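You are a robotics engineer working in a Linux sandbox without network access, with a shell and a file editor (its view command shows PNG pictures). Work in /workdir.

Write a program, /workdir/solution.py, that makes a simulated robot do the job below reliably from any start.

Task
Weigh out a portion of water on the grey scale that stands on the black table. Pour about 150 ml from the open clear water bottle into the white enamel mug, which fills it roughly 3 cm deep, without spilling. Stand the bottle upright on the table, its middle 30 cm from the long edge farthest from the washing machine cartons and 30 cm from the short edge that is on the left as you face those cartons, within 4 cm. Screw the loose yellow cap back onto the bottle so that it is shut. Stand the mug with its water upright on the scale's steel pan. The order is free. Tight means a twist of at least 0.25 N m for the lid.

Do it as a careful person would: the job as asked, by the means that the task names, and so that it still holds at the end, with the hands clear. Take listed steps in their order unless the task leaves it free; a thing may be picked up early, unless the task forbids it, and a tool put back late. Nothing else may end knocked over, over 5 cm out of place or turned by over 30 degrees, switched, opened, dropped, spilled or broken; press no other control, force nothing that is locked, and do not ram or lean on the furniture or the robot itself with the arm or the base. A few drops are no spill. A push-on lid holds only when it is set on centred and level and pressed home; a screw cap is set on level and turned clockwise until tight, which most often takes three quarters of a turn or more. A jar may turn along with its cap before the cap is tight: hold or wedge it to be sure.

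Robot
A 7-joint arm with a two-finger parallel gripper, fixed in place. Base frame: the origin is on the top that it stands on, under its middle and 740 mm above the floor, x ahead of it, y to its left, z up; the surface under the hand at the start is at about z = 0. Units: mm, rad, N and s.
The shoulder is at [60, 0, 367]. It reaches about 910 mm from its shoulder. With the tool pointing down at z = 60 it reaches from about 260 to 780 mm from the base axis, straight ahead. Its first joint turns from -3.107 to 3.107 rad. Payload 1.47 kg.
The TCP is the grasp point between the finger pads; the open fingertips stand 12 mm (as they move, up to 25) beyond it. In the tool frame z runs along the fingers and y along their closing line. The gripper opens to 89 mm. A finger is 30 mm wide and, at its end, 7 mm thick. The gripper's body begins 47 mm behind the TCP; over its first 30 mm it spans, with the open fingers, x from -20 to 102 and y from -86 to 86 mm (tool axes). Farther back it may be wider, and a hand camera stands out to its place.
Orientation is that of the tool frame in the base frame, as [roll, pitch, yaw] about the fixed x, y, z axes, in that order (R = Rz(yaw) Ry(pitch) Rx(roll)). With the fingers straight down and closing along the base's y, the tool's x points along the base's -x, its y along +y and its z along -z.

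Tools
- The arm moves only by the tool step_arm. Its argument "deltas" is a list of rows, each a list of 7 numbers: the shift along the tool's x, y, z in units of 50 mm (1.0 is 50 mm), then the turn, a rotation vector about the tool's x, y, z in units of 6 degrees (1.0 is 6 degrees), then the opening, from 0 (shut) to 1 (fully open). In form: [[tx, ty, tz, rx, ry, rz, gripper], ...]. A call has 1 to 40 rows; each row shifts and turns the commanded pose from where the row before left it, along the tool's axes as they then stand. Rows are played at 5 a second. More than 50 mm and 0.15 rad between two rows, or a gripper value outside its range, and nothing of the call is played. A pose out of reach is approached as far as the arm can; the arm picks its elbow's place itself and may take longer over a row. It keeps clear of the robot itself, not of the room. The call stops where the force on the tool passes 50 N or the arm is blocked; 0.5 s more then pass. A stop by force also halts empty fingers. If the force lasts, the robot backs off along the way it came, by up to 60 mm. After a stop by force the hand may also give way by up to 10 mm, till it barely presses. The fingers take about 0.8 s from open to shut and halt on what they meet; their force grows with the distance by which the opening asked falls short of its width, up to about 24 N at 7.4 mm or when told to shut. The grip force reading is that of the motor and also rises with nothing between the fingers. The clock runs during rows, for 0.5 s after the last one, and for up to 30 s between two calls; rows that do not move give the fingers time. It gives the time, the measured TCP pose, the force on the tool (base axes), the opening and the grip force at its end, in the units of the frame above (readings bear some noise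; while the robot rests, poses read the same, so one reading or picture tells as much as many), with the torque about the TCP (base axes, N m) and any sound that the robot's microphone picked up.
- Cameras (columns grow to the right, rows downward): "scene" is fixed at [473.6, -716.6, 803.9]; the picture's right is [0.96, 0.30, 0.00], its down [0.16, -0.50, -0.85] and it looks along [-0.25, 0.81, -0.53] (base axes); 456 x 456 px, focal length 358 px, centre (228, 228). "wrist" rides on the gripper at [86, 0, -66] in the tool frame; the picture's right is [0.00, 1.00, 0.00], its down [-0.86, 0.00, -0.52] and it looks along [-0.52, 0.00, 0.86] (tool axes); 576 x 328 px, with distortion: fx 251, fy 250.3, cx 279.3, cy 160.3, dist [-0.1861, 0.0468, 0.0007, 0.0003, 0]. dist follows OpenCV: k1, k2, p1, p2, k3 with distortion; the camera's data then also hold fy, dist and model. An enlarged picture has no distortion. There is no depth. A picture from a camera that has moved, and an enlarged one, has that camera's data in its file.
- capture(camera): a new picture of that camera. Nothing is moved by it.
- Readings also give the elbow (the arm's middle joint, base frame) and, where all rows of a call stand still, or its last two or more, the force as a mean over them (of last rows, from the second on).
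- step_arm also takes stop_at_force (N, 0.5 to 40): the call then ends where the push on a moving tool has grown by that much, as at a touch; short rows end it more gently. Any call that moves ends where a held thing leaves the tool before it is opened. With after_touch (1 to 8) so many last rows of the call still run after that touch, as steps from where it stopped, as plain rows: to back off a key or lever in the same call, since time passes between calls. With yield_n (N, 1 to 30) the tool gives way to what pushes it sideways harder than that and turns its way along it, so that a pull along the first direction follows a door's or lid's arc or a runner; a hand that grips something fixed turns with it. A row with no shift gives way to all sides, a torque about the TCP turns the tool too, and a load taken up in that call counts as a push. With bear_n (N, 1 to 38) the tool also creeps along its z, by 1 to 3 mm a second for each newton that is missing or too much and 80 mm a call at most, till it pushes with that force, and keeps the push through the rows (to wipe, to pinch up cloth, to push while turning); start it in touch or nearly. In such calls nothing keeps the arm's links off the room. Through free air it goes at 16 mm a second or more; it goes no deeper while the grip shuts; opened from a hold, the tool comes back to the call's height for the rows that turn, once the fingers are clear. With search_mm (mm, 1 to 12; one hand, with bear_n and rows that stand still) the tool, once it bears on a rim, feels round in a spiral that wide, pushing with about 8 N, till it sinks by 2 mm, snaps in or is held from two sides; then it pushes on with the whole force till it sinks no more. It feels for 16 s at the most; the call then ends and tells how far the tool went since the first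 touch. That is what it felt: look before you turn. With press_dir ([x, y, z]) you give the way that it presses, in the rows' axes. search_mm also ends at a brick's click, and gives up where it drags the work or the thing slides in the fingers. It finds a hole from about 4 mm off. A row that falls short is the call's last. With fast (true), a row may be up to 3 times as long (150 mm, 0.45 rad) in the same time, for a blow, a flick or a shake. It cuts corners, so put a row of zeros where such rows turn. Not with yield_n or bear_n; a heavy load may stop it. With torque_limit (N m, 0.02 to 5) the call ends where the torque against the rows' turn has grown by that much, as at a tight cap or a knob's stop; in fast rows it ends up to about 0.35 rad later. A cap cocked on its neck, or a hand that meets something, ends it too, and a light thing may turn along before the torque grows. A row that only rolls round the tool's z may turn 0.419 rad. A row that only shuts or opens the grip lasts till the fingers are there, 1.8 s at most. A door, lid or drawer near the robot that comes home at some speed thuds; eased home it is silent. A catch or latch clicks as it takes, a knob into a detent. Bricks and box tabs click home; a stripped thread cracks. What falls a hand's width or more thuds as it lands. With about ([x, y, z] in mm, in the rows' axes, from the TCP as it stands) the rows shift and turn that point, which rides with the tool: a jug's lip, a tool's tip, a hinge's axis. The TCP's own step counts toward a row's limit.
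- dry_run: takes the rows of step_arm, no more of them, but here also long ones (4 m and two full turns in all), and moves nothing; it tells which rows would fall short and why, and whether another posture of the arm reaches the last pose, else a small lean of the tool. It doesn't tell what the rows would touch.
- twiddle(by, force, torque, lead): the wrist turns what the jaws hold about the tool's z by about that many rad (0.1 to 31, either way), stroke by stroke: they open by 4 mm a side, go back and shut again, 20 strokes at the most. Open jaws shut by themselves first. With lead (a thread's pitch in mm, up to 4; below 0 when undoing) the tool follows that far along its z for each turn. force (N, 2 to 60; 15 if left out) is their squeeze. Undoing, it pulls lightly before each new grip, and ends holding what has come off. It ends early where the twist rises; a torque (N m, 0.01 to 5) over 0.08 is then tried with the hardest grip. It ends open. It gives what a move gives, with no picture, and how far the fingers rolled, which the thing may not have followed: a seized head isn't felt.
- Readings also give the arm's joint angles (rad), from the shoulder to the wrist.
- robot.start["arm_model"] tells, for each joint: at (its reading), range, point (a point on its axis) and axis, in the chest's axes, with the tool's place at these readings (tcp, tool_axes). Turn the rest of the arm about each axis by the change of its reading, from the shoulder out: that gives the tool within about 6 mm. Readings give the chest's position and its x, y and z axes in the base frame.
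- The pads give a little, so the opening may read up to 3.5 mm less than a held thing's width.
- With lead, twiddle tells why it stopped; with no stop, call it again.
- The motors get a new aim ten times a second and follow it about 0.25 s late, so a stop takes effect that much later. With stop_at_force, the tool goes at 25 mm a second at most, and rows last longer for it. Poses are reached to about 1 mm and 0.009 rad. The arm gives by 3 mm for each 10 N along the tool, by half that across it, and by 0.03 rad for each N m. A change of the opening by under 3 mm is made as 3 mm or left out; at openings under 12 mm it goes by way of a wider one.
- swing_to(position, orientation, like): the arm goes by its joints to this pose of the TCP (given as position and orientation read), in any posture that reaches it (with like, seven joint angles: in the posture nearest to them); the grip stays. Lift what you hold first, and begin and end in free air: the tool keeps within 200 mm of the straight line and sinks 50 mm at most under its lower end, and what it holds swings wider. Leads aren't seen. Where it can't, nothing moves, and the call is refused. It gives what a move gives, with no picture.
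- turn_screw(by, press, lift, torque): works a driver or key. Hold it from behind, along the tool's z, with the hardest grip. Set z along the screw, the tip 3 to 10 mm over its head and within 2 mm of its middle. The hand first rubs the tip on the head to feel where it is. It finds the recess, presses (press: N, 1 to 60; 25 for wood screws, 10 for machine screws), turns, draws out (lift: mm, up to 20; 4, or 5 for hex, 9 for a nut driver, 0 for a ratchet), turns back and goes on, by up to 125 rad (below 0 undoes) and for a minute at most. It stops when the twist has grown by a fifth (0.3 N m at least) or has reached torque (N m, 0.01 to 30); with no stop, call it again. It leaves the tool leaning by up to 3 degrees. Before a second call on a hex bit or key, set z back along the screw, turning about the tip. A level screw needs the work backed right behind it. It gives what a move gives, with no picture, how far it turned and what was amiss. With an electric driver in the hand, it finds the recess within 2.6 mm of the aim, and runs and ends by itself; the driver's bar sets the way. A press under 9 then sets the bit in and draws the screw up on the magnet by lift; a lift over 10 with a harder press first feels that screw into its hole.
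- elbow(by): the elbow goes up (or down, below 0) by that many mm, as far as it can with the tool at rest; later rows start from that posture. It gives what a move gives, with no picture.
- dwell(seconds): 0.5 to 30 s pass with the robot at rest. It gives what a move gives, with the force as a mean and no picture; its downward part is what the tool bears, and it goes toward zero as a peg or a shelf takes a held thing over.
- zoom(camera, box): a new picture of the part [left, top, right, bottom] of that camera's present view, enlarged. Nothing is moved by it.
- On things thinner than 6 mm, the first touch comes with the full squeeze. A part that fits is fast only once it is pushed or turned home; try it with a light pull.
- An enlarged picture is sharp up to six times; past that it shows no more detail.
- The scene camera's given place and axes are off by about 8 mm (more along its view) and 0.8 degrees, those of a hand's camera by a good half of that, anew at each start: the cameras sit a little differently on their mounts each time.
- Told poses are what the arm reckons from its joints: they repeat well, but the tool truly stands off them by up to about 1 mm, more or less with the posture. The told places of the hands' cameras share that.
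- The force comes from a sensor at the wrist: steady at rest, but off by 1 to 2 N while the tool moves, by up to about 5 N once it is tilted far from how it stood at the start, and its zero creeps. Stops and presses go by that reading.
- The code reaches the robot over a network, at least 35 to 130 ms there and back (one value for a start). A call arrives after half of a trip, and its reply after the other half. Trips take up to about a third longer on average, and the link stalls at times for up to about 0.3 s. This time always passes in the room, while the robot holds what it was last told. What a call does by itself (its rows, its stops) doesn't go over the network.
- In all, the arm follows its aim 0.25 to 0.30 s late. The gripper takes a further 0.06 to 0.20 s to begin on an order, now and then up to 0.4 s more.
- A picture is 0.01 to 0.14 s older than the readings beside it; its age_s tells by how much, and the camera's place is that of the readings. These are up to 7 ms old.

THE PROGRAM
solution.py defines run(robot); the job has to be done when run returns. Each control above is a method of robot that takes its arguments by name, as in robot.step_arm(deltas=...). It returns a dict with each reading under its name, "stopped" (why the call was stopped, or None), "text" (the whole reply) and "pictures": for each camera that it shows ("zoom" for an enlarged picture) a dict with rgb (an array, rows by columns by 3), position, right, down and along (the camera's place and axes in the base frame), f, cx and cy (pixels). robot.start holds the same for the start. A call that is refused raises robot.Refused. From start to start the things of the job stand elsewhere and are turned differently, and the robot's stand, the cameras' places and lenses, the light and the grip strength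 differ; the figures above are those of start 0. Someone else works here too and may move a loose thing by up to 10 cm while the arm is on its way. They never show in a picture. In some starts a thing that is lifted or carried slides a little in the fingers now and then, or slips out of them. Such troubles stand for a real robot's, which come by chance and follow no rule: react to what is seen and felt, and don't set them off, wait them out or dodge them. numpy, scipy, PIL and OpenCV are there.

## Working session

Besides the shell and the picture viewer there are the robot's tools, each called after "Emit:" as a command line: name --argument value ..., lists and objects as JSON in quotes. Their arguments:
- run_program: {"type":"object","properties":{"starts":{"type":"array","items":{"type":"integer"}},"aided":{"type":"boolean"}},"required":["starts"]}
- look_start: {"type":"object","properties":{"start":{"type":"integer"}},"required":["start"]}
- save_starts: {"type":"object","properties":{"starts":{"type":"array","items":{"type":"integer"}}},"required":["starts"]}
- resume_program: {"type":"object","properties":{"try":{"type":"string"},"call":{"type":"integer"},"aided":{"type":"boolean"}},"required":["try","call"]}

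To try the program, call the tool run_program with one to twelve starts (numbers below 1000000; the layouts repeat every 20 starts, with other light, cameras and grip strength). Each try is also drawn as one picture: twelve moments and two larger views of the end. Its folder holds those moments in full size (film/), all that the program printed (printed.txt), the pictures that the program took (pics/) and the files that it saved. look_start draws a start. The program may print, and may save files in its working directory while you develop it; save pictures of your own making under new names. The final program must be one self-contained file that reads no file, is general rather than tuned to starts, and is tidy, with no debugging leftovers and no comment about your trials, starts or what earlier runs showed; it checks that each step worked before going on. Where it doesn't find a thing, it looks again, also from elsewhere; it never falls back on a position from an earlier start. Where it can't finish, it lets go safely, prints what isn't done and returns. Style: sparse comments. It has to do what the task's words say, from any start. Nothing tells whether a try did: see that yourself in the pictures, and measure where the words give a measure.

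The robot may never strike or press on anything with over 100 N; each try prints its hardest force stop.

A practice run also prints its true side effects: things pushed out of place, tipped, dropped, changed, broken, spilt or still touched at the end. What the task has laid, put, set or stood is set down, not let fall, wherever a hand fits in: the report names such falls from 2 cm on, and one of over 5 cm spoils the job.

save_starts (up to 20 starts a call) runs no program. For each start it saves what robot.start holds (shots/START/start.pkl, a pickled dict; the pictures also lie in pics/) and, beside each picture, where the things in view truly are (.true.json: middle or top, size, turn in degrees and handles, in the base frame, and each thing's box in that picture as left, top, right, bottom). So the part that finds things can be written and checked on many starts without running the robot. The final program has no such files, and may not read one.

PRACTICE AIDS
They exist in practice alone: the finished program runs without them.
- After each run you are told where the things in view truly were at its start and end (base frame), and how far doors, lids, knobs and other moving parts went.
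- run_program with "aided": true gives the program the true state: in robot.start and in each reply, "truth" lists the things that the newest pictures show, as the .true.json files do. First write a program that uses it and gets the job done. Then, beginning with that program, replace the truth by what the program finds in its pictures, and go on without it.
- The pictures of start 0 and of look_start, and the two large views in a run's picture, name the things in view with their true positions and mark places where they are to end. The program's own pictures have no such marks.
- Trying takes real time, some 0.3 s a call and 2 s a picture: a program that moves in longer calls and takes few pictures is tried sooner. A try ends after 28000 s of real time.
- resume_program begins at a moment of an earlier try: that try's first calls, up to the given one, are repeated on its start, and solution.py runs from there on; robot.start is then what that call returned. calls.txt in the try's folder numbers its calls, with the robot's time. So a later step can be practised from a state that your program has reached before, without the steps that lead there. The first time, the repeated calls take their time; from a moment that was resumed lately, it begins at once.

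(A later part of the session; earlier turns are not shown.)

```bash
cd /workdir; ls; wc -l src/*.py dev/*.py; cat build.sh; cat src/00_head.py src/10_kin.py src/20_arm.py
```

```text
build.sh
dev
pics
runs
shots
solution.py
src
start0
    89 src/00_head.py
   219 src/10_kin.py
   126 src/20_arm.py
    95 src/30_view.py
   222 src/31_find.py
    16 src/34_digits.py
   122 src/35_eyes.py
   357 src/40_plan.py
   689 src/50_job.py
     1 dev/am.py
    47 dev/base0.py
    42 dev/common.py
    15 dev/e1.py
    28 dev/e2.py
    19 dev/e3.py
    17 dev/e4.py
    23 dev/e5.py
    22 dev/e6.py
    35 dev/e7.py
     5 dev/ed.py
    12 dev/glyph.py
     3 dev/h.py
    37 dev/harness.py
    28 dev/kin0.py
    42 dev/lib.py
    13 dev/mk.py
    10 dev/mont.py
     7 dev/res.py
     1 dev/rooms.py
     1 dev/sc0.py
    11 dev/survey.py
     4 dev/sv.py
    11 dev/t1.py
    19 dev/t10.py
    10 dev/t11.py
    14 dev/t12.py
    13 dev/t13.py
    13 dev/t14.py
    11 dev/t15.py
    12 dev/t16.py
    18 dev/t2.py
    16 dev/t3.py
    13 dev/t4.py
    27 dev/t5.py
     9 dev/t6.py
    14 dev/t7.py
     9 dev/t8.py
    26 dev/t9.py
     2 dev/truth.py
    24 dev/x1.py
    17 dev/x2.py
    40 dev/x3.py
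  2676 total
#!/bin/bash
# build.sh dev [extra files] | final
cd /workdir
if [ "$1" = final ]; then cat src/*.py | grep -v '#dev$' > solution.py
else shift; cat src/*.py "$@" dev/harness.py > solution.py; fi
python -m py_compile solution.py && rm -rf __pycache__ && wc -l solution.py
"""Weigh out 150 ml of water into the mug on the scale, cap the bottle and stand it at its place."""
import contextlib

import cv2
import numpy as np
from scipy.optimize import least_squares
from scipy.spatial.transform import Rotation

# Sizes of the things, in mm.
TABLE = np.array([1200.0, 800.0])
GOAL_INSET = 300.0
PAN = np.array([300.0, 230.0])
PAN_Z = 105.0
DISPLAY_Y, DISPLAY_Z = 120.0, 370.0
MUG_R, MUG_H = 43.0, 80.0
BOTTLE_R, BOTTLE_H = 32.0, 213.0
RING_Z, SHUT_H = 200.0, 217.0
CAP_R, CAP_H = 16.0, 13.0
PORTION = 150.0
FULL_OPEN = 88.8
SHOULDER = np.array([60.0, 0.0])
UP = np.array([0.0, 0.0, 1.0])


class Failed(Exception):
    """A step could not be done."""


class Stopped(Failed):
    """A move ended early or could not begin."""


def unit(v):
    v = np.asarray(v, float)
    return v / np.linalg.norm(v, axis=-1, keepdims=True)


def norm(v):
    return np.linalg.norm(v, axis=-1)


def wrap(a):
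    return (a + np.pi) % (2 * np.pi) - np.pi


def rot(v):
    v = np.asarray(v, float)
    return Rotation.from_rotvec(v.reshape(-1, 3)).as_matrix().reshape(v.shape[:-1] + (3, 3))


def rotvec(R):
    return Rotation.from_matrix(R.reshape(-1, 3, 3)).as_rotvec().reshape(R.shape[:-1])


def rot_z(a):
    return rot(np.asarray(a, float)[..., None] * UP)


def turn(R, v):
    return (R @ np.asarray(v, float)[..., None])[..., 0]


def heading(a):
    return np.stack([np.cos(a), np.sin(a)], -1)


def azimuth(p):
    return np.arctan2(p[..., 1] - SHOULDER[1], p[..., 0] - SHOULDER[0])


def at_height(xy, z):
    xy = np.asarray(xy, float)[..., :2]
    shape = np.broadcast_shapes(xy.shape[:-1], np.shape(z))
    return np.concatenate([np.broadcast_to(xy, shape + (2,)), np.broadcast_to(z, shape)[..., None]], -1)


def hand(yaw, lean=0.0):
    """Tool axes: fingers down and camera toward yaw, then the fingers leaned toward the camera's side."""
    return rot_z(yaw) @ rot(np.asarray(lean, float)[..., None] * [0, -1, 0]) @ np.diag([1.0, -1.0, -1.0])


def grid(*axes):
    return [a.ravel() for a in np.meshgrid(*axes, indexing="ij")]


def circle(count):
    return np.arange(count) * 2 * np.pi / count


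# ---------------------------------------------------------------- kinematics and clearance

# Spheres (link, x, y, z, radius) that cover the arm with all joints at zero.
LINK_SPHERES = np.array([
    (2, 60, 50, 367, 50), (2, 60, 95, 365, 50), (2, 60, 95, 420, 48), (2, 60, 90, 470, 48), (2, 60, 45, 480, 48),
    (2, 60, 0, 490, 48), (2, 60, 0, 540, 46), (3, 75, 10, 595, 50), (3, 112, 0, 660, 50), (3, 108, 45, 650, 50),
    (4, 112, -45, 660, 48), (4, 112, -85, 660, 46), (4, 75, -80, 715, 42), (4, 40, -50, 770, 46),
    (4, 35, 0, 735, 48), (4, 35, 0, 785, 48), (4, 35, 0, 830, 46), (5, 35, 0, 872, 46), (5, 35, -35, 910, 36),
    (5, 35, -65, 950, 32), (5, 35, -62, 1002, 42), (6, 35, -25, 1002, 42), (6, 35, 15, 1002, 44),
    (6, -5, 5, 1002, 44), (6, -41, 0, 985, 47), (6, -41, 0, 1035, 42), (7, -41, 0, 1085, 41)], float)
# Spheres (x, y, z, radius) of the gripper's body and its camera, in tool axes.
HAND_SPHERES = np.array([
    (0, 0, -125, 40), (0, 22, -92, 32), (0, -22, -92, 32), (0, 24, -64, 24), (0, -24, -64, 24),
    (-42, 0, -105, 22), (0, 50, -160, 14), (0, -50, -160, 14), (50, 0, -100, 13), (70, 0, -85, 13),
    (90, 0, -68, 20)], float)
NOTHING = np.zeros((0, 4))


def prism(xy, z0, z1, half=(0, 0), radius=0.0, yaw=0.0):
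    """An upright box with rounded corners; with no half sizes, a cylinder."""
    return np.array([xy[0], xy[1], z0, z1, half[0], half[1], radius, yaw], float)


OWN_STAND = [prism((-2, 38), 0, 100, (140, 176)), prism((-105, 170), 0, 900, radius=36),
             prism(SHOULDER, 0, 420, radius=56)]


def distance(points, shapes):
    """Distance from each point to the nearest of the prisms."""
    best = np.full(points.shape[:-1], 1e4, points.dtype)
    for x, y, z0, z1, hx, hy, radius, yaw in np.reshape(shapes, (-1, 8)).tolist():
        dx, dy = points[..., 0] - x, points[..., 1] - y
        if hx or hy:
            c, s = float(np.cos(yaw)), float(np.sin(yaw))
            a, b = np.abs(c * dx + s * dy) - hx, np.abs(c * dy - s * dx) - hy
            side = np.hypot(np.maximum(a, 0), np.maximum(b, 0)) + np.minimum(np.maximum(a, b), 0) - radius
        else:
            side = np.hypot(dx, dy) - radius
        top = np.maximum(z0 - points[..., 2], points[..., 2] - z1)
        gap = np.hypot(np.maximum(side, 0), np.maximum(top, 0)) + np.minimum(np.maximum(side, top), 0)
        best = np.minimum(best, gap)
    return best


class Space:
    """What a move has to keep clear of, and what the hand looks like meanwhile."""

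    def __init__(self, shapes, width=FULL_OPEN, load=NOTHING):
        self.shapes = shapes
        y = width / 2
        fingers = [(0, side * (y + out), z, 17) for side in (1, -1) for out, z in ((25, -55), (15, -25), (4, 6))]
        self.tool = np.vstack([HAND_SPHERES, fingers, load])


class Kinematics:
    def __init__(self, model, chest):
        self.lo, self.hi = np.array(model["range"]).T
        self._set(np.array(model["point"]) + chest, unit(model["axis"]), np.array(model["tcp"]) + chest,
                  Rotation.from_matrix(np.array(model["tool_axes"]).T).as_matrix())
        p, R, points, axes, _ = self.forward(-np.array([model["at"]]))
        self._set(points[0], axes[0], p[0], R[0])
        self.link = LINK_SPHERES[:, 0].astype(int) - 1
        self.random = np.random.default_rng(1)

    def _set(self, points, axes, tcp, tool):
        self.points, self.axes, self.tcp, self.tool = points, axes, tcp, tool
        self.skew = np.array([np.cross(np.eye(3), a) for a in axes])

    def forward(self, q):
        R, t = np.eye(3), np.zeros((len(q), 3))
        points, axes, links = [], [], []
        for i, K in enumerate(self.skew):
            points.append(R @ self.points[i] + t)
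            R = R @ (np.eye(3) + np.sin(q[:, i, None, None]) * K + (1 - np.cos(q[:, i, None, None])) * (K @ K))
            t = points[-1] - R @ self.points[i]
            axes.append(R @ self.axes[i])
            links.append((R, t))
        return R @ self.tcp + t, R @ self.tool, np.stack(points, 1), np.stack(axes, 1), links

    def jacobian(self, q):
        p, R, points, axes, _ = self.forward(q)
        return p, R, np.concatenate([np.cross(axes, p[:, None] - points), axes], 2).transpose(0, 2, 1)

    def solve(self, q, p, R, rounds, rest=None):
        """Least-motion inverse kinematics, as the arm itself moves; gives the joints and the miss in mm."""
        scale = np.array([1 / 300] * 3 + [1] * 3)
        for k in range(rounds + 1):
            p0, R0, J = self.jacobian(q)
            E = R @ R0.transpose(0, 2, 1)
            twist = np.stack([E[:, 2, 1] - E[:, 1, 2], E[:, 0, 2] - E[:, 2, 0], E[:, 1, 0] - E[:, 0, 1]], 1) / 2
            angle = np.arctan2(norm(twist), (np.trace(E, axis1=1, axis2=2) - 1) / 2)
            error = np.hstack([p - p0, twist * (angle / (norm(twist) + 1e-9))[:, None]]) * scale
            if k == rounds:
                return q, 300 * norm(error)
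            J = J * scale[:, None]
            pull = 0.25 * (rest - q) if rest is not None and k < rounds - 7 else np.zeros_like(q)
            Jt = J.transpose(0, 2, 1)
            step = pull + (Jt @ np.linalg.solve(J @ Jt + 1e-4 * np.eye(6), (error - turn(J, pull))[..., None]))[..., 0]
            q = np.clip(q + step / np.maximum(1, np.abs(step).max(1, keepdims=True) / 0.5), self.lo, self.hi)

    def postures(self, p, R, tries):
        """Different postures for each pose, and the number of the pose that each belongs to."""
        index = np.repeat(np.arange(len(p)), tries)
        swivel = self.random.uniform(-0.9, 0.9, len(index))
        rest = np.tile([0, 0.4, 0, 1.8, 0, 0.8, 0], (len(index), 1))
        rest[:, 0], rest[:, 2] = azimuth((p - 220 * R[..., 2])[index]) + swivel, -0.8 * swivel
        seed = rest + self.random.uniform(-1, 1, rest.shape) * [0, 0, 0, 0, 2.7, 1.2, 2.4]
        rest[:, 4:] = 0.5 * (seed[:, 4:] + rest[:, 4:])
        q, miss = self.solve(seed, p[index], R[index], 22, rest)
        good = (miss < 0.5) & (self.slack(q) > 0.05)
        return q[good], index[good]

    def slack(self, q):
        return np.minimum(q - self.lo, self.hi - q).min(-1)

    def clearance(self, q, space):
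        p, R, _, _, links = self.forward(q)
        parts = [LINK_SPHERES[self.link == i, 1:4] @ A.transpose(0, 2, 1) + t[:, None] for i, (A, t) in enumerate(links)]
        centre = np.concatenate(parts + [space.tool[:, :3] @ R.transpose(0, 2, 1) + p[:, None]], 1).astype(np.float32)
        radius = np.r_[LINK_SPHERES[:, 4], space.tool[:, 3]].astype(np.float32)
        link = np.r_[self.link, np.full(len(space.tool), 7)]
        body = slice(0, len(LINK_SPHERES) + len(HAND_SPHERES))
        gaps = [centre[:, body, 2] - radius[body], distance(centre, space.shapes) - radius,
                distance(centre[:, link >= 3], OWN_STAND) - radius[link >= 3],
                distance(centre[:, link < 3], OWN_STAND[:2]) - radius[link < 3]]
        for a, b in ((link <= 2, link >= 4), ((link == 3) | (link == 4), link == 7)):
            A, B = centre[:, a], centre[:, b]
            square = (A * A).sum(2)[:, :, None] + (B * B).sum(2)[:, None] - 2 * A @ B.transpose(0, 2, 1)
            gaps.append((np.sqrt(np.maximum(square, 0)) - radius[a, None] - radius[b]).min(2) + 5)
        return np.min([g.min(1) for g in gaps], 0)

    def follow(self, q, path, space, margin=None):
        """Follows paths (points, axes) from these postures. Gives the last postures and, for each path, its
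        margin: the least clearance in mm, in which nearness to a joint's end counts too. Below 0 it fails."""
        q = q.copy()
        margin = np.full(len(q), 40.0) if margin is None else margin.copy()
        points, axes = path
        for k in range(points.shape[1]):
            live = np.flatnonzero(margin > 0)
            if not len(live):
                break
            new, miss = self.solve(q[live], points[live, k], axes[live, k], 2)
            leap = np.abs(new - q[live]).max(1)
            room = np.min([self.clearance(new, space) - 4, 150 * (self.slack(new) - 0.04), 150 * (0.4 - leap)], 0)
            margin[live] = np.where(miss < 1, np.minimum(margin[live], room), -1)
            q[live] = new
        return q, margin

    def route(self, start, goal, space):
        """Postures that lead from start to goal, joint by joint in straight lines, or None."""
        ends = self.clearance(np.array([start, goal]), space)

        def free(a, b):
            t = np.linspace(0, 1, int(np.abs(a - b).max() / 0.06) + 2)[:, None]
            q = a + (b - a) * t
            need = np.minimum.reduce([ends[0] - 2 + 40 * np.abs(q - start).max(1),
                                      ends[1] - 2 + 40 * np.abs(q - goal).max(1), np.full(len(q), 25)])
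            return bool(np.all(self.clearance(q, space) >= need))

        if free(start, goal):
            return [goal]
        trees = [[(start, None)], [(goal, None)]]
        low, high = np.minimum(start, goal) - 0.8, np.maximum(start, goal) + 0.8
        low[[1, 3]] = np.minimum(low[[1, 3]], [-0.8, 0.9])
        for k in range(1500):
            aim = np.clip(self.random.uniform(low, high), self.lo + 0.1, self.hi - 0.1)
            reached = []
            for tree in (trees[k % 2], trees[1 - k % 2]):
                near = tree[int(np.argmin([norm(node[0] - aim) for node in tree]))]
                if not reached:
                    aim = near[0] + (aim - near[0]) * min(1, 0.7 / norm(aim - near[0]))
                if not free(near[0], aim):
                    break
                tree.append((aim, near))
                reached.append(tree[-1])
            if len(reached) == 2:
                chains = [[], []]
                for chain, node in zip(chains, reached[::1 - 2 * (k % 2)]):
                    while node:
                        chain.append(node[0])
                        node = node[1]
                todo, way = chains[0][::-1] + chains[1][1:], [start]
                while len(todo) > 1:
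                    far = next((j for j in range(len(todo) - 1, 1, -1) if free(todo[0], todo[j])), 1)
                    todo = todo[far:]
                    way.append(todo[0])
                return way[1:]
        return None


def line(p0, p1, R, count):
    t = np.arange(1, count + 1)[:, None] / count
    points = p0[:, None] + (p1 - p0)[:, None] * t
    return points, np.broadcast_to(R[:, None], points.shape + (3,))


def arc(p0, p1, R, spin, count, rise=0.0, bulge=0.0):
    """A path round the shoulder from p0 to p1, on which the tool spins about the vertical by spin."""
    t = np.arange(1, count + 1) / count
    hump = np.sin(np.pi * t)
    r0, r1 = norm(p0[:, :2] - SHOULDER)[:, None], norm(p1[:, :2] - SHOULDER)[:, None]
    a0, a1 = azimuth(p0)[:, None], azimuth(p1)[:, None]
    xy = SHOULDER + (r0 + (r1 - r0) * t + bulge * hump)[..., None] * heading(a0 + (a1 - a0) * t)
    z = p0[:, 2:] + (p1 - p0)[:, 2:] * t + rise * np.tanh(3 * hump)
    return at_height(xy, z), rot_z(spin[:, None] * t) @ R[:, None]


def spin_on_the_spot(p, R, spin, count):
    return arc(p, p, R, np.broadcast_to(spin, len(p)), count)


def join(*paths):
    return tuple(np.concatenate(part, 1) for part in zip(*paths))


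def pick(path, index):
    return path[0][index], path[1][index]


# ---------------------------------------------------------------- the arm

class Arm:
    """Moves the arm. aim is the commanded pose, of which every row is a change; p and R are the measured one."""

    def __init__(self, robot):
        self.robot = robot
        self.kin = Kinematics(robot.start["arm_model"], np.array(robot.start["chest position"]))
        self.note(robot.start)
        self.aim = self.p, self.R
        self.opening = 1.0
        self.trail = []

    def note(self, reply):
        self.p = np.array(reply["position"], float)
        self.R = Rotation.from_euler("xyz", reply["orientation"]).as_matrix()
        self.q = np.array(reply["joint angles"], float)
        self.width = reply["gripper_width"]
        self.force = np.array(reply.get("mean force") or reply["contact_force"], float)
        self.torque = np.array(reply["wrist_torque"], float)
        self.clock = reply["clock"]
        return reply

    def rest(self, seconds=0.5):
        self.note(self.robot.dwell(seconds=seconds))
        return self.force

    def sync(self):
        self.rest()
        self.aim = self.p, self.R

    def rows(self, poses):
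        p, R = self.aim
        rows = []
        for p1, R1 in poses:
            rows.append(np.r_[R.T @ (p1 - p) / 50, np.degrees(rotvec(R.T @ R1)) / 6, self.opening].tolist())
            p, R = p1, R1
        return rows

    def play(self, poses, **options):
        """One row for each pose. Gives the reason for a stop, or None."""
        for first in range(0, len(poses), 40):
            part = poses[first:first + 40]
            stopped = self.note(self.robot.step_arm(deltas=self.rows(part), **options))["stopped"]
            if stopped:
                log('    stop:', stopped[:110], self.p)  #dev
                self.sync()
                self.trail += part[:int(np.argmin([norm(p - self.p) for p, _ in part]))]
                return stopped
            self.aim = part[-1]
            self.trail += part
        return None

    def timed(self, path, speed, rate):
        """Poses along a path, five a second, easing in and out."""
        points = np.vstack([self.aim[0], np.reshape(path[0], (-1, 3))])
        axes = np.concatenate([[self.aim[1]], np.reshape(path[1], (-1, 3, 3))])
        turns = rotvec(axes[:-1].transpose(0, 2, 1) @ axes[1:])
        time = np.r_[0, np.cumsum(np.maximum(norm(np.diff(points, axis=0)) / speed, norm(turns) / rate) * 5 + 1e-6)]
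        count = int(time[-1]) + (3 if time[-1] > 1 else 1)
        pace = np.minimum(np.minimum(np.arange(1, count + 1), np.arange(count, 0, -1)) / 2, 1)
        poses = []
        for s in np.interp(np.cumsum(pace) / pace.sum() * time[-1], time, np.arange(len(time))):
            i = min(int(s), len(turns) - 1)
            poses.append((points[i] + (points[i + 1] - points[i]) * (s - i), axes[i] @ rot(turns[i] * (s - i))))
        return poses

    def travel(self, path, speed=140.0, rate=0.55):
        stopped = self.play(self.timed(path, speed, rate))
        if stopped:
            raise Stopped(stopped)

    def move(self, p, R=None, speed=140.0, rate=0.55):
        self.travel((p, self.aim[1] if R is None else R), speed, rate)

    def move_exactly(self, p, R, speed=100.0):
        self.move(p, R, speed)
        for _ in range(3):
            self.sync()
            if norm(self.p - p) < 0.5 and norm(rotvec(self.R.T @ R)) < 0.005:
                break
            self.move(p, R)

    def feel(self, p, R):
        """Moves a short way with care; tells whether something was in the way."""
        far = norm(p - self.aim[0]) > 45
        return bool(self.play(self.timed((p, R), 90 if far else 25, 0.5), **({} if far else {"stop_at_force": 5})))

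    def touch(self, depth, force, step=1.2):
        """Goes down until the force has grown by that much; tells whether it has."""
        p, R = self.aim
        count = int(np.ceil(depth / step))
        return bool(self.play([(p - UP * depth * (k + 1) / count, R) for k in range(count)], stop_at_force=force))

    def grip(self, width):
        self.opening = float(np.clip(width / FULL_OPEN, 0, 1))
        self.play([self.aim])

    def hop(self, q, splits=2):
        p, R = self.kin.forward(q[None])[:2]
        try:
            stopped = self.note(self.robot.swing_to(
                position=p[0].tolist(), orientation=Rotation.from_matrix(R[0]).as_euler("xyz").tolist(),
                like=q.tolist()))["stopped"]
        except self.robot.Refused as refusal:
            log('swing refused', splits, self.q, q, self.p, p[0])  #dev
            if splits:
                self.hop((self.q + q) / 2, splits - 1)
                return self.hop(q, splits - 1)
            stopped = str(refusal)
        if stopped:
            self.sync()
            raise Stopped(stopped)

    def swing(self, goal, space):
        way = self.kin.route(self.q, goal, space)
        if way is None:
            raise Stopped("no clear way for the arm")
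        start = self.q
        for end in way:
            for q in np.linspace(start, end, int(np.abs(end - start).max() / 0.9) + 2)[1:]:
                self.hop(q)
            start = end
        self.sync()
```

```bash
cd /workdir; cat src/50_job.py | head -520
```

```text
# ---------------------------------------------------------------- the job

GRAM = 0.00981
BOTTLE_MASS, MUG_MASS = 25.0, 140.0
# The tilt in degrees at which the bottle begins to pour, by the grams in it.
ONSET = [50, 100, 150, 250, 400, 450, 475, 500], [99, 96, 93, 87, 78, 68, 60, 54]
# The grams that leave it for each further degree, by the tilt.
YIELD = [60, 70, 78, 82], [3, 5, 12, 22]
JOINT_STIFFNESS = 1000 * np.array([1400, 1400, 700, 720, 500, 1000, 1000])


class Job:
    def __init__(self, robot):
        self.arm = Arm(robot)
        self.eyes = Eyes(self.arm)
        self.room = self.plan = None
        self.held = self.held_width = self.way_back = None
        self.tare = None
        self.poured = self.water = 0.0
        self.weighed = self.cap_on = self.threaded = self.tight = self.doubted = False

    # Getting about.

    def go(self, options, what):
        """Swings to the best option that can be reached, and gives it."""
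        if not len(options):
            raise Failed(f"the arm finds no posture to {what}")
        reason = None
        for k in distinct(options, 4):
            choice = options.take(k)
            try:
                self.arm.swing(choice.first, Space(self.room.shapes(), self.arm.width))
                return choice
            except Stopped as stop:
                log('swing stopped', stop)  #dev
                if self.held and not self.gripping():
                    raise
                reason = stop
        raise Failed(f"the arm could not get there to {what}: {reason}")

    def carry(self, choice, speed=110.0):
        p, R = self.arm.aim
        spin = choice.spin + wrap(yaw_of(choice.R0) - yaw_of(R))
        path = arc(p[None], choice.p1[None], R[None], np.array([spin]), 26, *DETOURS[choice.detour])
        self.arm.travel(path, speed, 0.5)

    def rise(self):
        if self.arm.aim[0][2] < SAFE_Z:
            self.arm.move(at_height(self.arm.aim[0], SAFE_Z))

    # Looking.

    def sweep(self, offset):
        """Pictures of the whole table from high above it."""
        arm, views = self.arm, []
        space = Space([prism(xy, 0, 430, (400, 400)) for xy in ((650, 0), (250, 600), (250, -600))])
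        if arm.p[2] < 550:
            arm.move(at_height(arm.p, 560))
        for k, angle in enumerate(np.radians(np.arange(-96, 97, 16) + offset)[::-1 if azimuth(arm.p) > 0 else 1]):
            radius, lean = (350, 19) if k % 2 else (430, 41)
            p, R = at_height(SHOULDER + radius * heading(angle), 610), hand(angle, np.radians(lean))
            with contextlib.suppress(Stopped):
                arm.swing(arm.kin.solve(np.array([[angle, -0.2, 0, 1.6, 0, 0.8, 0]]), p[None], R[None], 20)[0][0], space)
            views.append(self.eyes.view())
        return views

    def looks(self, kind, ground=0.0):
        return CAPPED if kind is RING and self.cap_on else MUG_ON_PAN if kind is MUG and ground else kind

    def guesses(self, kind, views):
        area = Map(self.room.table, 720, 2.5)
        free = distance(at_height(area.xy, 20), self.room.fixtures()[:2] + OWN_STAND) > 0.6 * kind.radius
        found = self.looks(kind).candidates(views, area, on_table(self.room.table, area.xy, 10) & free, slack=5)
        area = Map(self.room.scale, 190, 2.0)
        found += self.looks(kind, PAN_Z).candidates(views, area, self.room.on_pan(area.xy, 15), PAN_Z, slack=5)
        log('guesses', kind.name, [(xy.round().tolist(), round(float(s), 2)) for xy, s in found])  #dev
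        return [xy for xy, _ in sorted(found, key=lambda pair: -pair[1])[:3]]

    def survey(self):
        views = []
        for offset in (0, -8, -4):
            views += self.sweep(offset)
            table = find_table(views)
            scale = None if table is None else find_scale(views, table)
            if scale is None:
                continue
            self.room = Room(table, scale)
            self.plan = Planner(self.arm, self.room)
            guesses = {kind: self.guesses(kind, views) for kind in (CAP, RING, MUG)}
            self.room.place = {kind: places[0] for kind, places in guesses.items() if places}
            if all(self.confirm(kind, guesses[kind], views) for kind in guesses):
                better = find_table(views), find_scale(views, table)
                if all(pose is not None for pose in better):
                    self.room.table, self.room.scale = better
                self.room.clutter = find_clutter(views, self.room.table, self.room.place.values())
                log('room', self.room.table, self.room.scale, self.room.mark, self.room.goal, self.room.clutter)  #dev
                return
        raise Failed("the table, the scale, the mug, the bottle or the cap was not found")

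    def confirm(self, kind, guesses, views):
        for xy in guesses:
            if self.look(kind, xy, 1):
                for view in views:
                    centre = kind.fit(view, at_height(self.room.place[kind], kind.z), share=0.6)
                    if centre is not None and kind is CAP:
                        self.eyes.sighted(kind, view, centre)
                if kind is CAP:
                    self.look_around(kind, 5)
                return True
        return False

    def see(self, kind, guess=None, reach=130.0):
        """Looks for the thing from where the hand is; gives how far it is from where it was thought to be."""
        guess = self.room.place[kind] if guess is None else guess
        view = self.eyes.view()
        grounds = [self.room.ground(guess)]
        if distance(at_height(guess, 20), self.room.fixtures()[:1]) < reach and reach > 60:
            grounds.append(PAN_Z - grounds[0])
        for ground in grounds:
            xy = self.eyes.locate(self.looks(kind, ground), guess, ground, reach, view)
            if xy is not None and self.room.ground(xy) == ground:
                self.room.place[kind] = xy
                if kind is MUG and not ground:
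                    handle = find_handle(view, xy, ground)
                    self.room.handle = self.room.handle if handle is None else handle
                    log('handle', None if handle is None else np.degrees(handle))  #dev
                return norm(xy - guess)
        return None

    def look(self, kind, guess=None, tries=3):
        """Goes where the thing can be seen well, and measures its place."""
        guess = self.room.place[kind] if guess is None else guess
        options = self.plan.views(kind, guess, [20, 0, 40, -20], [0, 80])
        for _ in range(tries):
            if not len(options):
                break
            choice = self.go(options, f"look at the {kind.name}")
            if self.see(kind, guess) is not None:
                return True
            options = options.take((np.abs(wrap(options.yaw - choice.yaw)) > 1) & (options.gap > 0))
        return False

    def look_around(self, kind, count):
        """Sees the thing from several sides, which shows how the camera sits on the hand."""
        options = self.plan.views(kind, self.room.place[kind], [-20, 10, 40], [0])
        seen = [self.arm.R]
        for _ in range(count):
            if not len(options):
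                break
            R = hand(options.yaw, options.lean)
            novelty = np.min([norm(rotvec(R @ other.T)) + 1.5 * np.abs(R[:, 2, 0] - other[2, 0]) for other in seen], 0)
            cost = norm(options.q - self.arm.q) - 10 * np.minimum(novelty, 1.8)
            self.go(options.add(cost=cost), f"look at the {kind.name}")
            seen.append(self.arm.R)
            self.see(kind)

    def find(self, kind):
        """Looks where the thing was, and then everywhere."""
        self.rise()
        if kind in self.room.place and self.look(kind):
            return
        for offset in (0, -8):
            if any(self.look(kind, xy, 2) for xy in self.guesses(kind, self.sweep(offset))):
                return
        raise Failed(f"the {kind.name} was not found")

    def gone(self, kind):
        xy = self.room.place[kind]
        return self.looks(kind).gone(self.eyes.view(), xy, self.room.ground(xy))

    def approach(self, kind, planned, steps, width, measured=0):
        """Brings the hand to a thing step by step, looking after each that it is still there.
        After the first few steps, its place is measured anew."""
        arm = self.arm
        for _ in range(5):
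            if width is not None:
                arm.grip(width)
            start = self.room.place[kind]
            choice = self.go(planned(), f"get at the {kind.name}")
            R = hand(choice.yaw, choice.lean)
            for k in range(len(steps(choice)) + 1):
                if k and arm.feel(steps(choice)[k - 1], R):
                    break
                if k > measured:
                    if self.gone(kind):
                        break
                elif self.see(kind) is None or norm(self.room.place[kind] - start) > 9:
                    break
            else:
                return choice
            log('approach broken off', kind.name, k)  #dev
            self.find(kind)
        raise Failed(f"the hand could not get at the {kind.name}")

    def take(self, kind, width, lift):
        """Shuts the fingers on a thing and lifts it a little; gives its weight in grams."""
        arm = self.arm
        arm.rest(0.5)
        empty = arm.rest(1.2)
        arm.grip(0)
        log('gripped', kind.name, arm.width, arm.force - empty, arm.torque)  #dev
        self.eyes.forget(self.looks(kind))
        if abs(arm.width - width) > 5:
            raise Failed(f"the {kind.name} is not between the fingers")
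        self.held, self.held_width, arm.trail = kind, arm.width, [arm.aim]
        arm.move(arm.aim[0] + lift * UP, speed=30)
        log('   ', (empty - arm.rest(0.5))[2] / GRAM)  #dev
        weight = (empty - arm.rest(1.2))[2] / GRAM
        log('held', kind.name, arm.width, round(weight), arm.torque)  #dev
        if not self.gripping():
            raise Failed(f"the {kind.name} slipped out of the fingers")
        return weight

    def gripping(self):
        return self.arm.width > 0.75 * self.held_width - 2

    def release(self, width):
        self.arm.grip(width)
        self.held, self.plan.slide = None, 0.0

    def set_down(self, depth, width):
        touched = self.arm.touch(depth, 2.5)
        log('down', self.held.name, touched, self.arm.p, self.arm.force, self.arm.width, self.plan.slide)  #dev
        if not touched or not self.gripping():
            raise Failed(f"the {self.held.name} did not come to stand")
        self.release(width)

    def bring_back(self):
        arm = self.arm
        home, *way = arm.trail
        if self.held is CAP:
            self.rise()
            arm.swing(self.way_back, Space(self.room.shapes(CAP), arm.width))
            way = []
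        above = home[0][2] + 40 + self.plan.slide
        way = [pose for pose in way[::-1] if pose[0][2] > above]
        if way:
            arm.travel(tuple(np.array(part) for part in zip(*way)), 90, 0.4)
        arm.move(at_height(home[0], min(arm.aim[0][2], above)), home[1], 70)

    def let_go(self):
        """Puts what the hand still holds back where it was taken, and lifts the hand clear."""
        arm = self.arm
        arm.sync()
        if self.held and self.gripping():
            with contextlib.suppress(Stopped):
                self.bring_back()
        if self.held:
            if arm.width > 2:
                arm.touch(70, 2.5)
            self.release(FULL_OPEN if self.held is RING else 50)
        elif arm.width < 44:
            arm.grip(44)
        self.rise()

    # The mug.

    def mug_to_scale(self):
        arm, room = self.arm, self.room
        target = to_base(room.scale, (0, -20))

        def steps(choice):
            xy = room.place[MUG]
            return at_height(xy + pinch_offset(choice.yaw), room.ground(xy) + PINCH_Z + np.array([68, 32, 0]))
        choice = self.approach(MUG, lambda: self.plan.mug_moves(target), steps, 44, 1)
        if self.take(MUG, 7, 14) < 60:
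            raise Failed("the mug is not in the hand")
        arm.move(at_height(arm.aim[0], choice.p1[2]), speed=80)
        self.carry(choice)
        room.place[MUG], room.handle = target, room.handle + choice.spin
        arm.move(arm.aim[0] - 8 * UP, speed=50)
        self.set_down(50, 44)
        arm.move(arm.aim[0] + 45 * UP, speed=50)
        arm.move(at_height(arm.aim[0], SAFE_Z + 20))
        if self.see(MUG) is None:
            self.find(MUG)

    # The scale.

    def take_reading(self):
        """Reads the display, if the camera sees it; the first reading is that of the empty mug."""
        shown = self.eyes.display(self.room.scale)
        log('poured', round(self.poured), 'shown', shown, 'tare', self.tare)  #dev
        if shown is None or abs(shown - (self.tare or MUG_MASS) - self.poured) > 100:
            return None
        self.tare = self.tare or shown
        self.poured, self.weighed = shown - self.tare, True
        return shown

    def weigh(self):
        options = self.plan.fronts(self.room.display(0), self.room.scale[2] - np.pi / 2)
        self.arm.grip(FULL_OPEN)
        for _ in range(4):
            if self.weighed or not len(options):
                break
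            choice = self.go(options, "read the scale")
            self.take_reading()
            options = options.take(norm(options.spot - choice.spot) > 90)
        # If the display can't be read, the weight that the wrist has felt has to do.
        self.tare, self.weighed = self.tare or MUG_MASS, True

    # The bottle.

    def bottle_ways(self):
        """Grips of the bottle that lead on to pouring, and from there to standing it where it can be capped."""
        xy = self.room.place[RING]
        o = self.plan.pours(self.plan.bottle_grips(xy, CARRY_Z), at_height(xy, CARRY_Z))
        if len(o):
            o = o.take(distinct(o, 60))
            onward = self.ways_down(o.add(way=np.arange(len(o))), o.p1, o.pour_yaw)
            extra = np.full(len(o), 60.0)
            np.minimum.at(extra, onward.way, onward.cost - o.cost[onward.way] + o.margin[onward.way].clip(0, 22) - onward.margin.clip(0, 22))
            o = o.add(cost=o.cost + extra)
        return o

    def ways_down(self, options, p, yaw):
        goal, others = self.plan.capping_spots()
        found = self.plan.set_downs(options, p, yaw, goal)
        if not np.any(found.margin > 10):
            found = self.plan.set_downs(options, p, yaw, others[:10])
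        return found

    def take_bottle(self, planned):
        arm, room = self.arm, self.room

        def steps(choice):
            xy = room.place[RING]
            return at_height(xy - STAND_OFF * heading(choice.yaw), np.array([228, 198, 168, 140, GRIP_Z]))
        choice = self.approach(RING, planned, steps, FULL_OPEN)
        arm.move(at_height(room.place[RING], GRIP_Z), speed=50)
        self.water = self.take(RING, 61, 10) - BOTTLE_MASS
        arm.move(at_height(arm.aim[0], CARRY_Z), speed=90)
        self.check_grip()
        return choice

    def check_grip(self):
        """Raises the hand by as much as the bottle has slid down in it."""
        if not self.gripping():
            raise Failed("the bottle has slipped out of the fingers")
        slide = self.eyes.bottle_slide()
        if slide is not None and slide > self.plan.slide + 3.5:
            log('slid', slide)  #dev
            self.arm.move(self.arm.aim[0] + (slide - self.plan.slide) * UP, speed=50)
            self.plan.slide = slide

    def peek(self, points, facing, read):
        """Holds the bottle so that the camera sees these points, reads, and comes back."""
        arm, options = self.arm, self.plan.peeks(points, facing)
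        home, trail = arm.aim, list(arm.trail)
        for _ in range(3):
            if not len(options):
                break
            choice = options.best(1).take(0)
            way, axes = (part[0] for part in arc(home[0][None], choice.p1[None], home[1][None], choice.spin[None], 14))
            arm.travel((way, axes), 110, 0.5)
            result = read()
            arm.travel((np.vstack([way[-2::-1], home[0]]), np.vstack([axes[-2::-1], [home[1]]])), 110, 0.5)
            arm.trail = list(trail)
            if result is not None:
                return result
            options = options.take(norm(options.p1 - choice.p1) > 70)
        log('peek failed', len(options))  #dev
        return None

    def run_off(self, most):
        """Waits until no more water runs, or that much has gone; gives the grams.
        The force is steady only at rest, by when about a third of the water has run."""
        readings = [self.arm.rest(0.5)[2] / GRAM]
        while len(readings) < 12 and 1.5 * (readings[-1] - readings[0]) < max(most - 3, 10):
            if len(readings) > 2 and readings[-1] - readings[-3] < 3:
                break
            readings.append(self.arm.rest(0.9)[2] / GRAM)
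        log('    run', np.round(np.array(readings) - readings[0]), round(readings[0]))  #dev
        return 1.5 * (readings[-1] - readings[0])

    def tip(self, choice, aim, brim):
        """Tips the bottle over the mug, step by step, until about that many grams are in the mug.
        brim is the tilt at which the water stands at the lip, if known; gives the new one."""
        arm, trail = self.arm, list(self.arm.trail)
        mug = at_height(self.room.place[MUG], PAN_Z + MUG_H)
        tilt = brim - 1.5 if brim else max(50, np.interp(self.water + 55, *ONSET))

        def sweep(first, last, rate):
            tilts = np.radians(np.linspace(first, last, 2 + int(abs(last - first) / 5)))
            arm.travel(pour_poses(mug, choice.pour_yaw[None], choice.side[None], tilts, self.plan.slide), rate=rate)
        try:
            sweep(0, tilt - 10, 0.4)
            self.weighed = False
            sweep(tilt - 10, tilt, 0.15)
            while True:
                felt, reached = self.run_off(aim - self.poured), tilt_of(arm.R)
                per_degree = np.interp(tilt, *YIELD)
                expected = per_degree * max(0, reached - brim) if brim else 0
                if abs(felt - expected) > 9:
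                    self.poured += max(felt, 0)
                    brim = reached if felt > 9 else None
                elif expected:
                    self.poured += (felt + expected) / 2
                    brim = reached
                log('  pour', round(arm.clock), round(tilt, 2), round(reached, 2), 'felt', round(felt), 'expected', round(expected), 'sum', round(self.poured))  #dev
                if self.poured > aim - 9:
                    return brim
                step = max(0, (brim or 0) - reached) + np.clip(0.9 * (aim - self.poured), 9, 28) / per_degree
                if tilt + step > np.degrees(MAX_TILT):
                    raise Failed("no more water comes out of the bottle")
                sweep(tilt, tilt + step, 0.15)
                tilt += step
        finally:
            sweep(tilt_of(arm.aim[1]), 0, 0.4)
            arm.trail = trail

    def pour(self):
        arm, room = self.arm, self.room
        choice, brim = self.take_bottle(self.bottle_ways), None
        self.carry(choice)
        for _ in range(6):
            self.check_grip()
            rim = at_height(room.place[MUG] + MUG_R * heading(circle(6)), PAN_Z + MUG_H)
            moved = self.peek(rim, UP, lambda: self.see(MUG))
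            log('mug moved', moved)  #dev
            if moved is None or not self.mug_on_pan():
                raise Failed("the mug is no longer in its place on the pan")
            self.check_grip()
            if self.plan.slide > 24:
                break
            if moved > 8:
                options = self.plan.pours(self.plan.here().add(yaw=yaw_of(arm.aim[1])[None]), arm.aim[0])
                if not len(options):
                    raise Failed("the mug is out of the bottle's reach")
                choice = options.best(1).take(0)
                self.carry(choice)
                continue
            brim = self.tip(choice, PORTION if self.poured > PORTION - 80 else PORTION - 40, brim)
            self.check_grip()
            self.peek(room.display([-50, 0, 50]), at_height(heading(room.scale[2] - np.pi / 2), 0), self.take_reading)
            if self.portion_in() or not self.weighed:
                break
        self.stand_bottle()

    def stand_bottle(self):
        arm, room = self.arm, self.room
        self.check_grip()
        options = self.ways_down(self.plan.here(), arm.aim[0][None], yaw_of(arm.aim[1])[None])
        if not len(options):
            raise Failed("no place to stand the bottle")
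        choice = options.best(1).take(0)
        self.carry(choice)
        self.check_grip()
        arm.move(at_height(arm.aim[0], GRIP_Z + self.plan.slide + 28), speed=90)
        self.set_down(50, FULL_OPEN)
        room.place[RING] = choice.spot
        arm.move(arm.aim[0] - at_height(STAND_OFF * heading(choice.down_yaw), 0), speed=50)
        self.rise()
        if self.see(RING) is None:
            self.find(RING)

    def move_bottle(self):
        xy = self.room.place

        def planned():
            o = self.plan.bottle_grips(xy[RING], CARRY_Z)
            return self.ways_down(o, np.tile(at_height(xy[RING], CARRY_Z), (len(o), 1)), o.yaw)
        self.take_bottle(planned)
        self.stand_bottle()

    # The cap.

    def turns(self):
        return self.plan.turns(self.room.place[RING][None], self.room.shapes(RING))

    def take_cap(self):
        """Gives the lean of the fingers and the place of the cap's lower face in tool axes."""
        arm, room = self.arm, self.room

        def steps(choice):
            xy = room.place[CAP]
            return cap_grip(xy, room.ground(xy), choice.yaw, choice.lean) + np.array([[90], [50], [20]]) * UP
        choice = self.approach(CAP, self.plan.cap_moves, steps, 60, 1)
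        self.way_back, xy = choice.first, room.place[CAP]
        arm.move_exactly(steps(choice)[-1] - 20 * UP, hand(choice.yaw, choice.lean), 40)
        offset = (at_height(xy, room.ground(xy)) - arm.p) @ arm.R * [1, 0, 1]
        log('cap offset', offset, arm.p, choice.lean)  #dev
        self.take(CAP, 31, 10)
        self.rise()
        return choice.lean, offset

    def seat_cap(self, R, offset):
        """Taps the cap lightly on the neck, each time where the neck is most likely to be, until it sinks over it."""
        arm, spots = self.arm, Map(self.room.place[RING], 6, 0.2).xy
        odds = (1 + norm(spots - self.room.place[RING]) ** 2 / 6) ** -3
        rim = None
        for _ in range(60):
            spot = spots.reshape(-1, 2)[blur(odds, 2).argmax()]
            arm.move_exactly(at_height(spot, rim + 2 if rim else BOTTLE_H + 9) - R @ offset, R, 30)
            if not arm.touch(12 if rim else 20, 3) or not self.gripping():
                raise Failed("the cap did not come down on the bottle")
            cap = arm.p + arm.R @ offset
            log('tap', ((cap - at_height(self.room.place[RING], BOTTLE_H)) @ hand(yaw_of(R)) * [1, 1, -1]).round(1))  #dev
            if cap[2] < max(rim or 0, BOTTLE_H) - 3.5:
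                return
            rim = max(rim or 0, cap[2])
            odds *= 1 - 0.9 / (1 + (norm(spots - cap[:2]) / 0.65) ** 8)
            arm.move(arm.aim[0] + 2.5 * UP, speed=30)
        raise Failed("the cap does not go onto the neck")

    def set_cap_on(self):
        arm, room = self.arm, self.room
        if not len(self.turns()):
            self.move_bottle()
        lean, offset = self.take_cap()

        def steps(choice):
            return at_height(room.place[RING], BOTTLE_H + np.array([30, 14])) - hand(choice.yaw, lean) @ offset
        choice = self.approach(RING, lambda: self.plan.cap_settings(lean, offset), steps, None, 1)
        self.seat_cap(hand(choice.yaw, lean), offset)
        self.cap_on, self.held = True, None
        del room.place[CAP]
        self.eyes.forget(RING)
```

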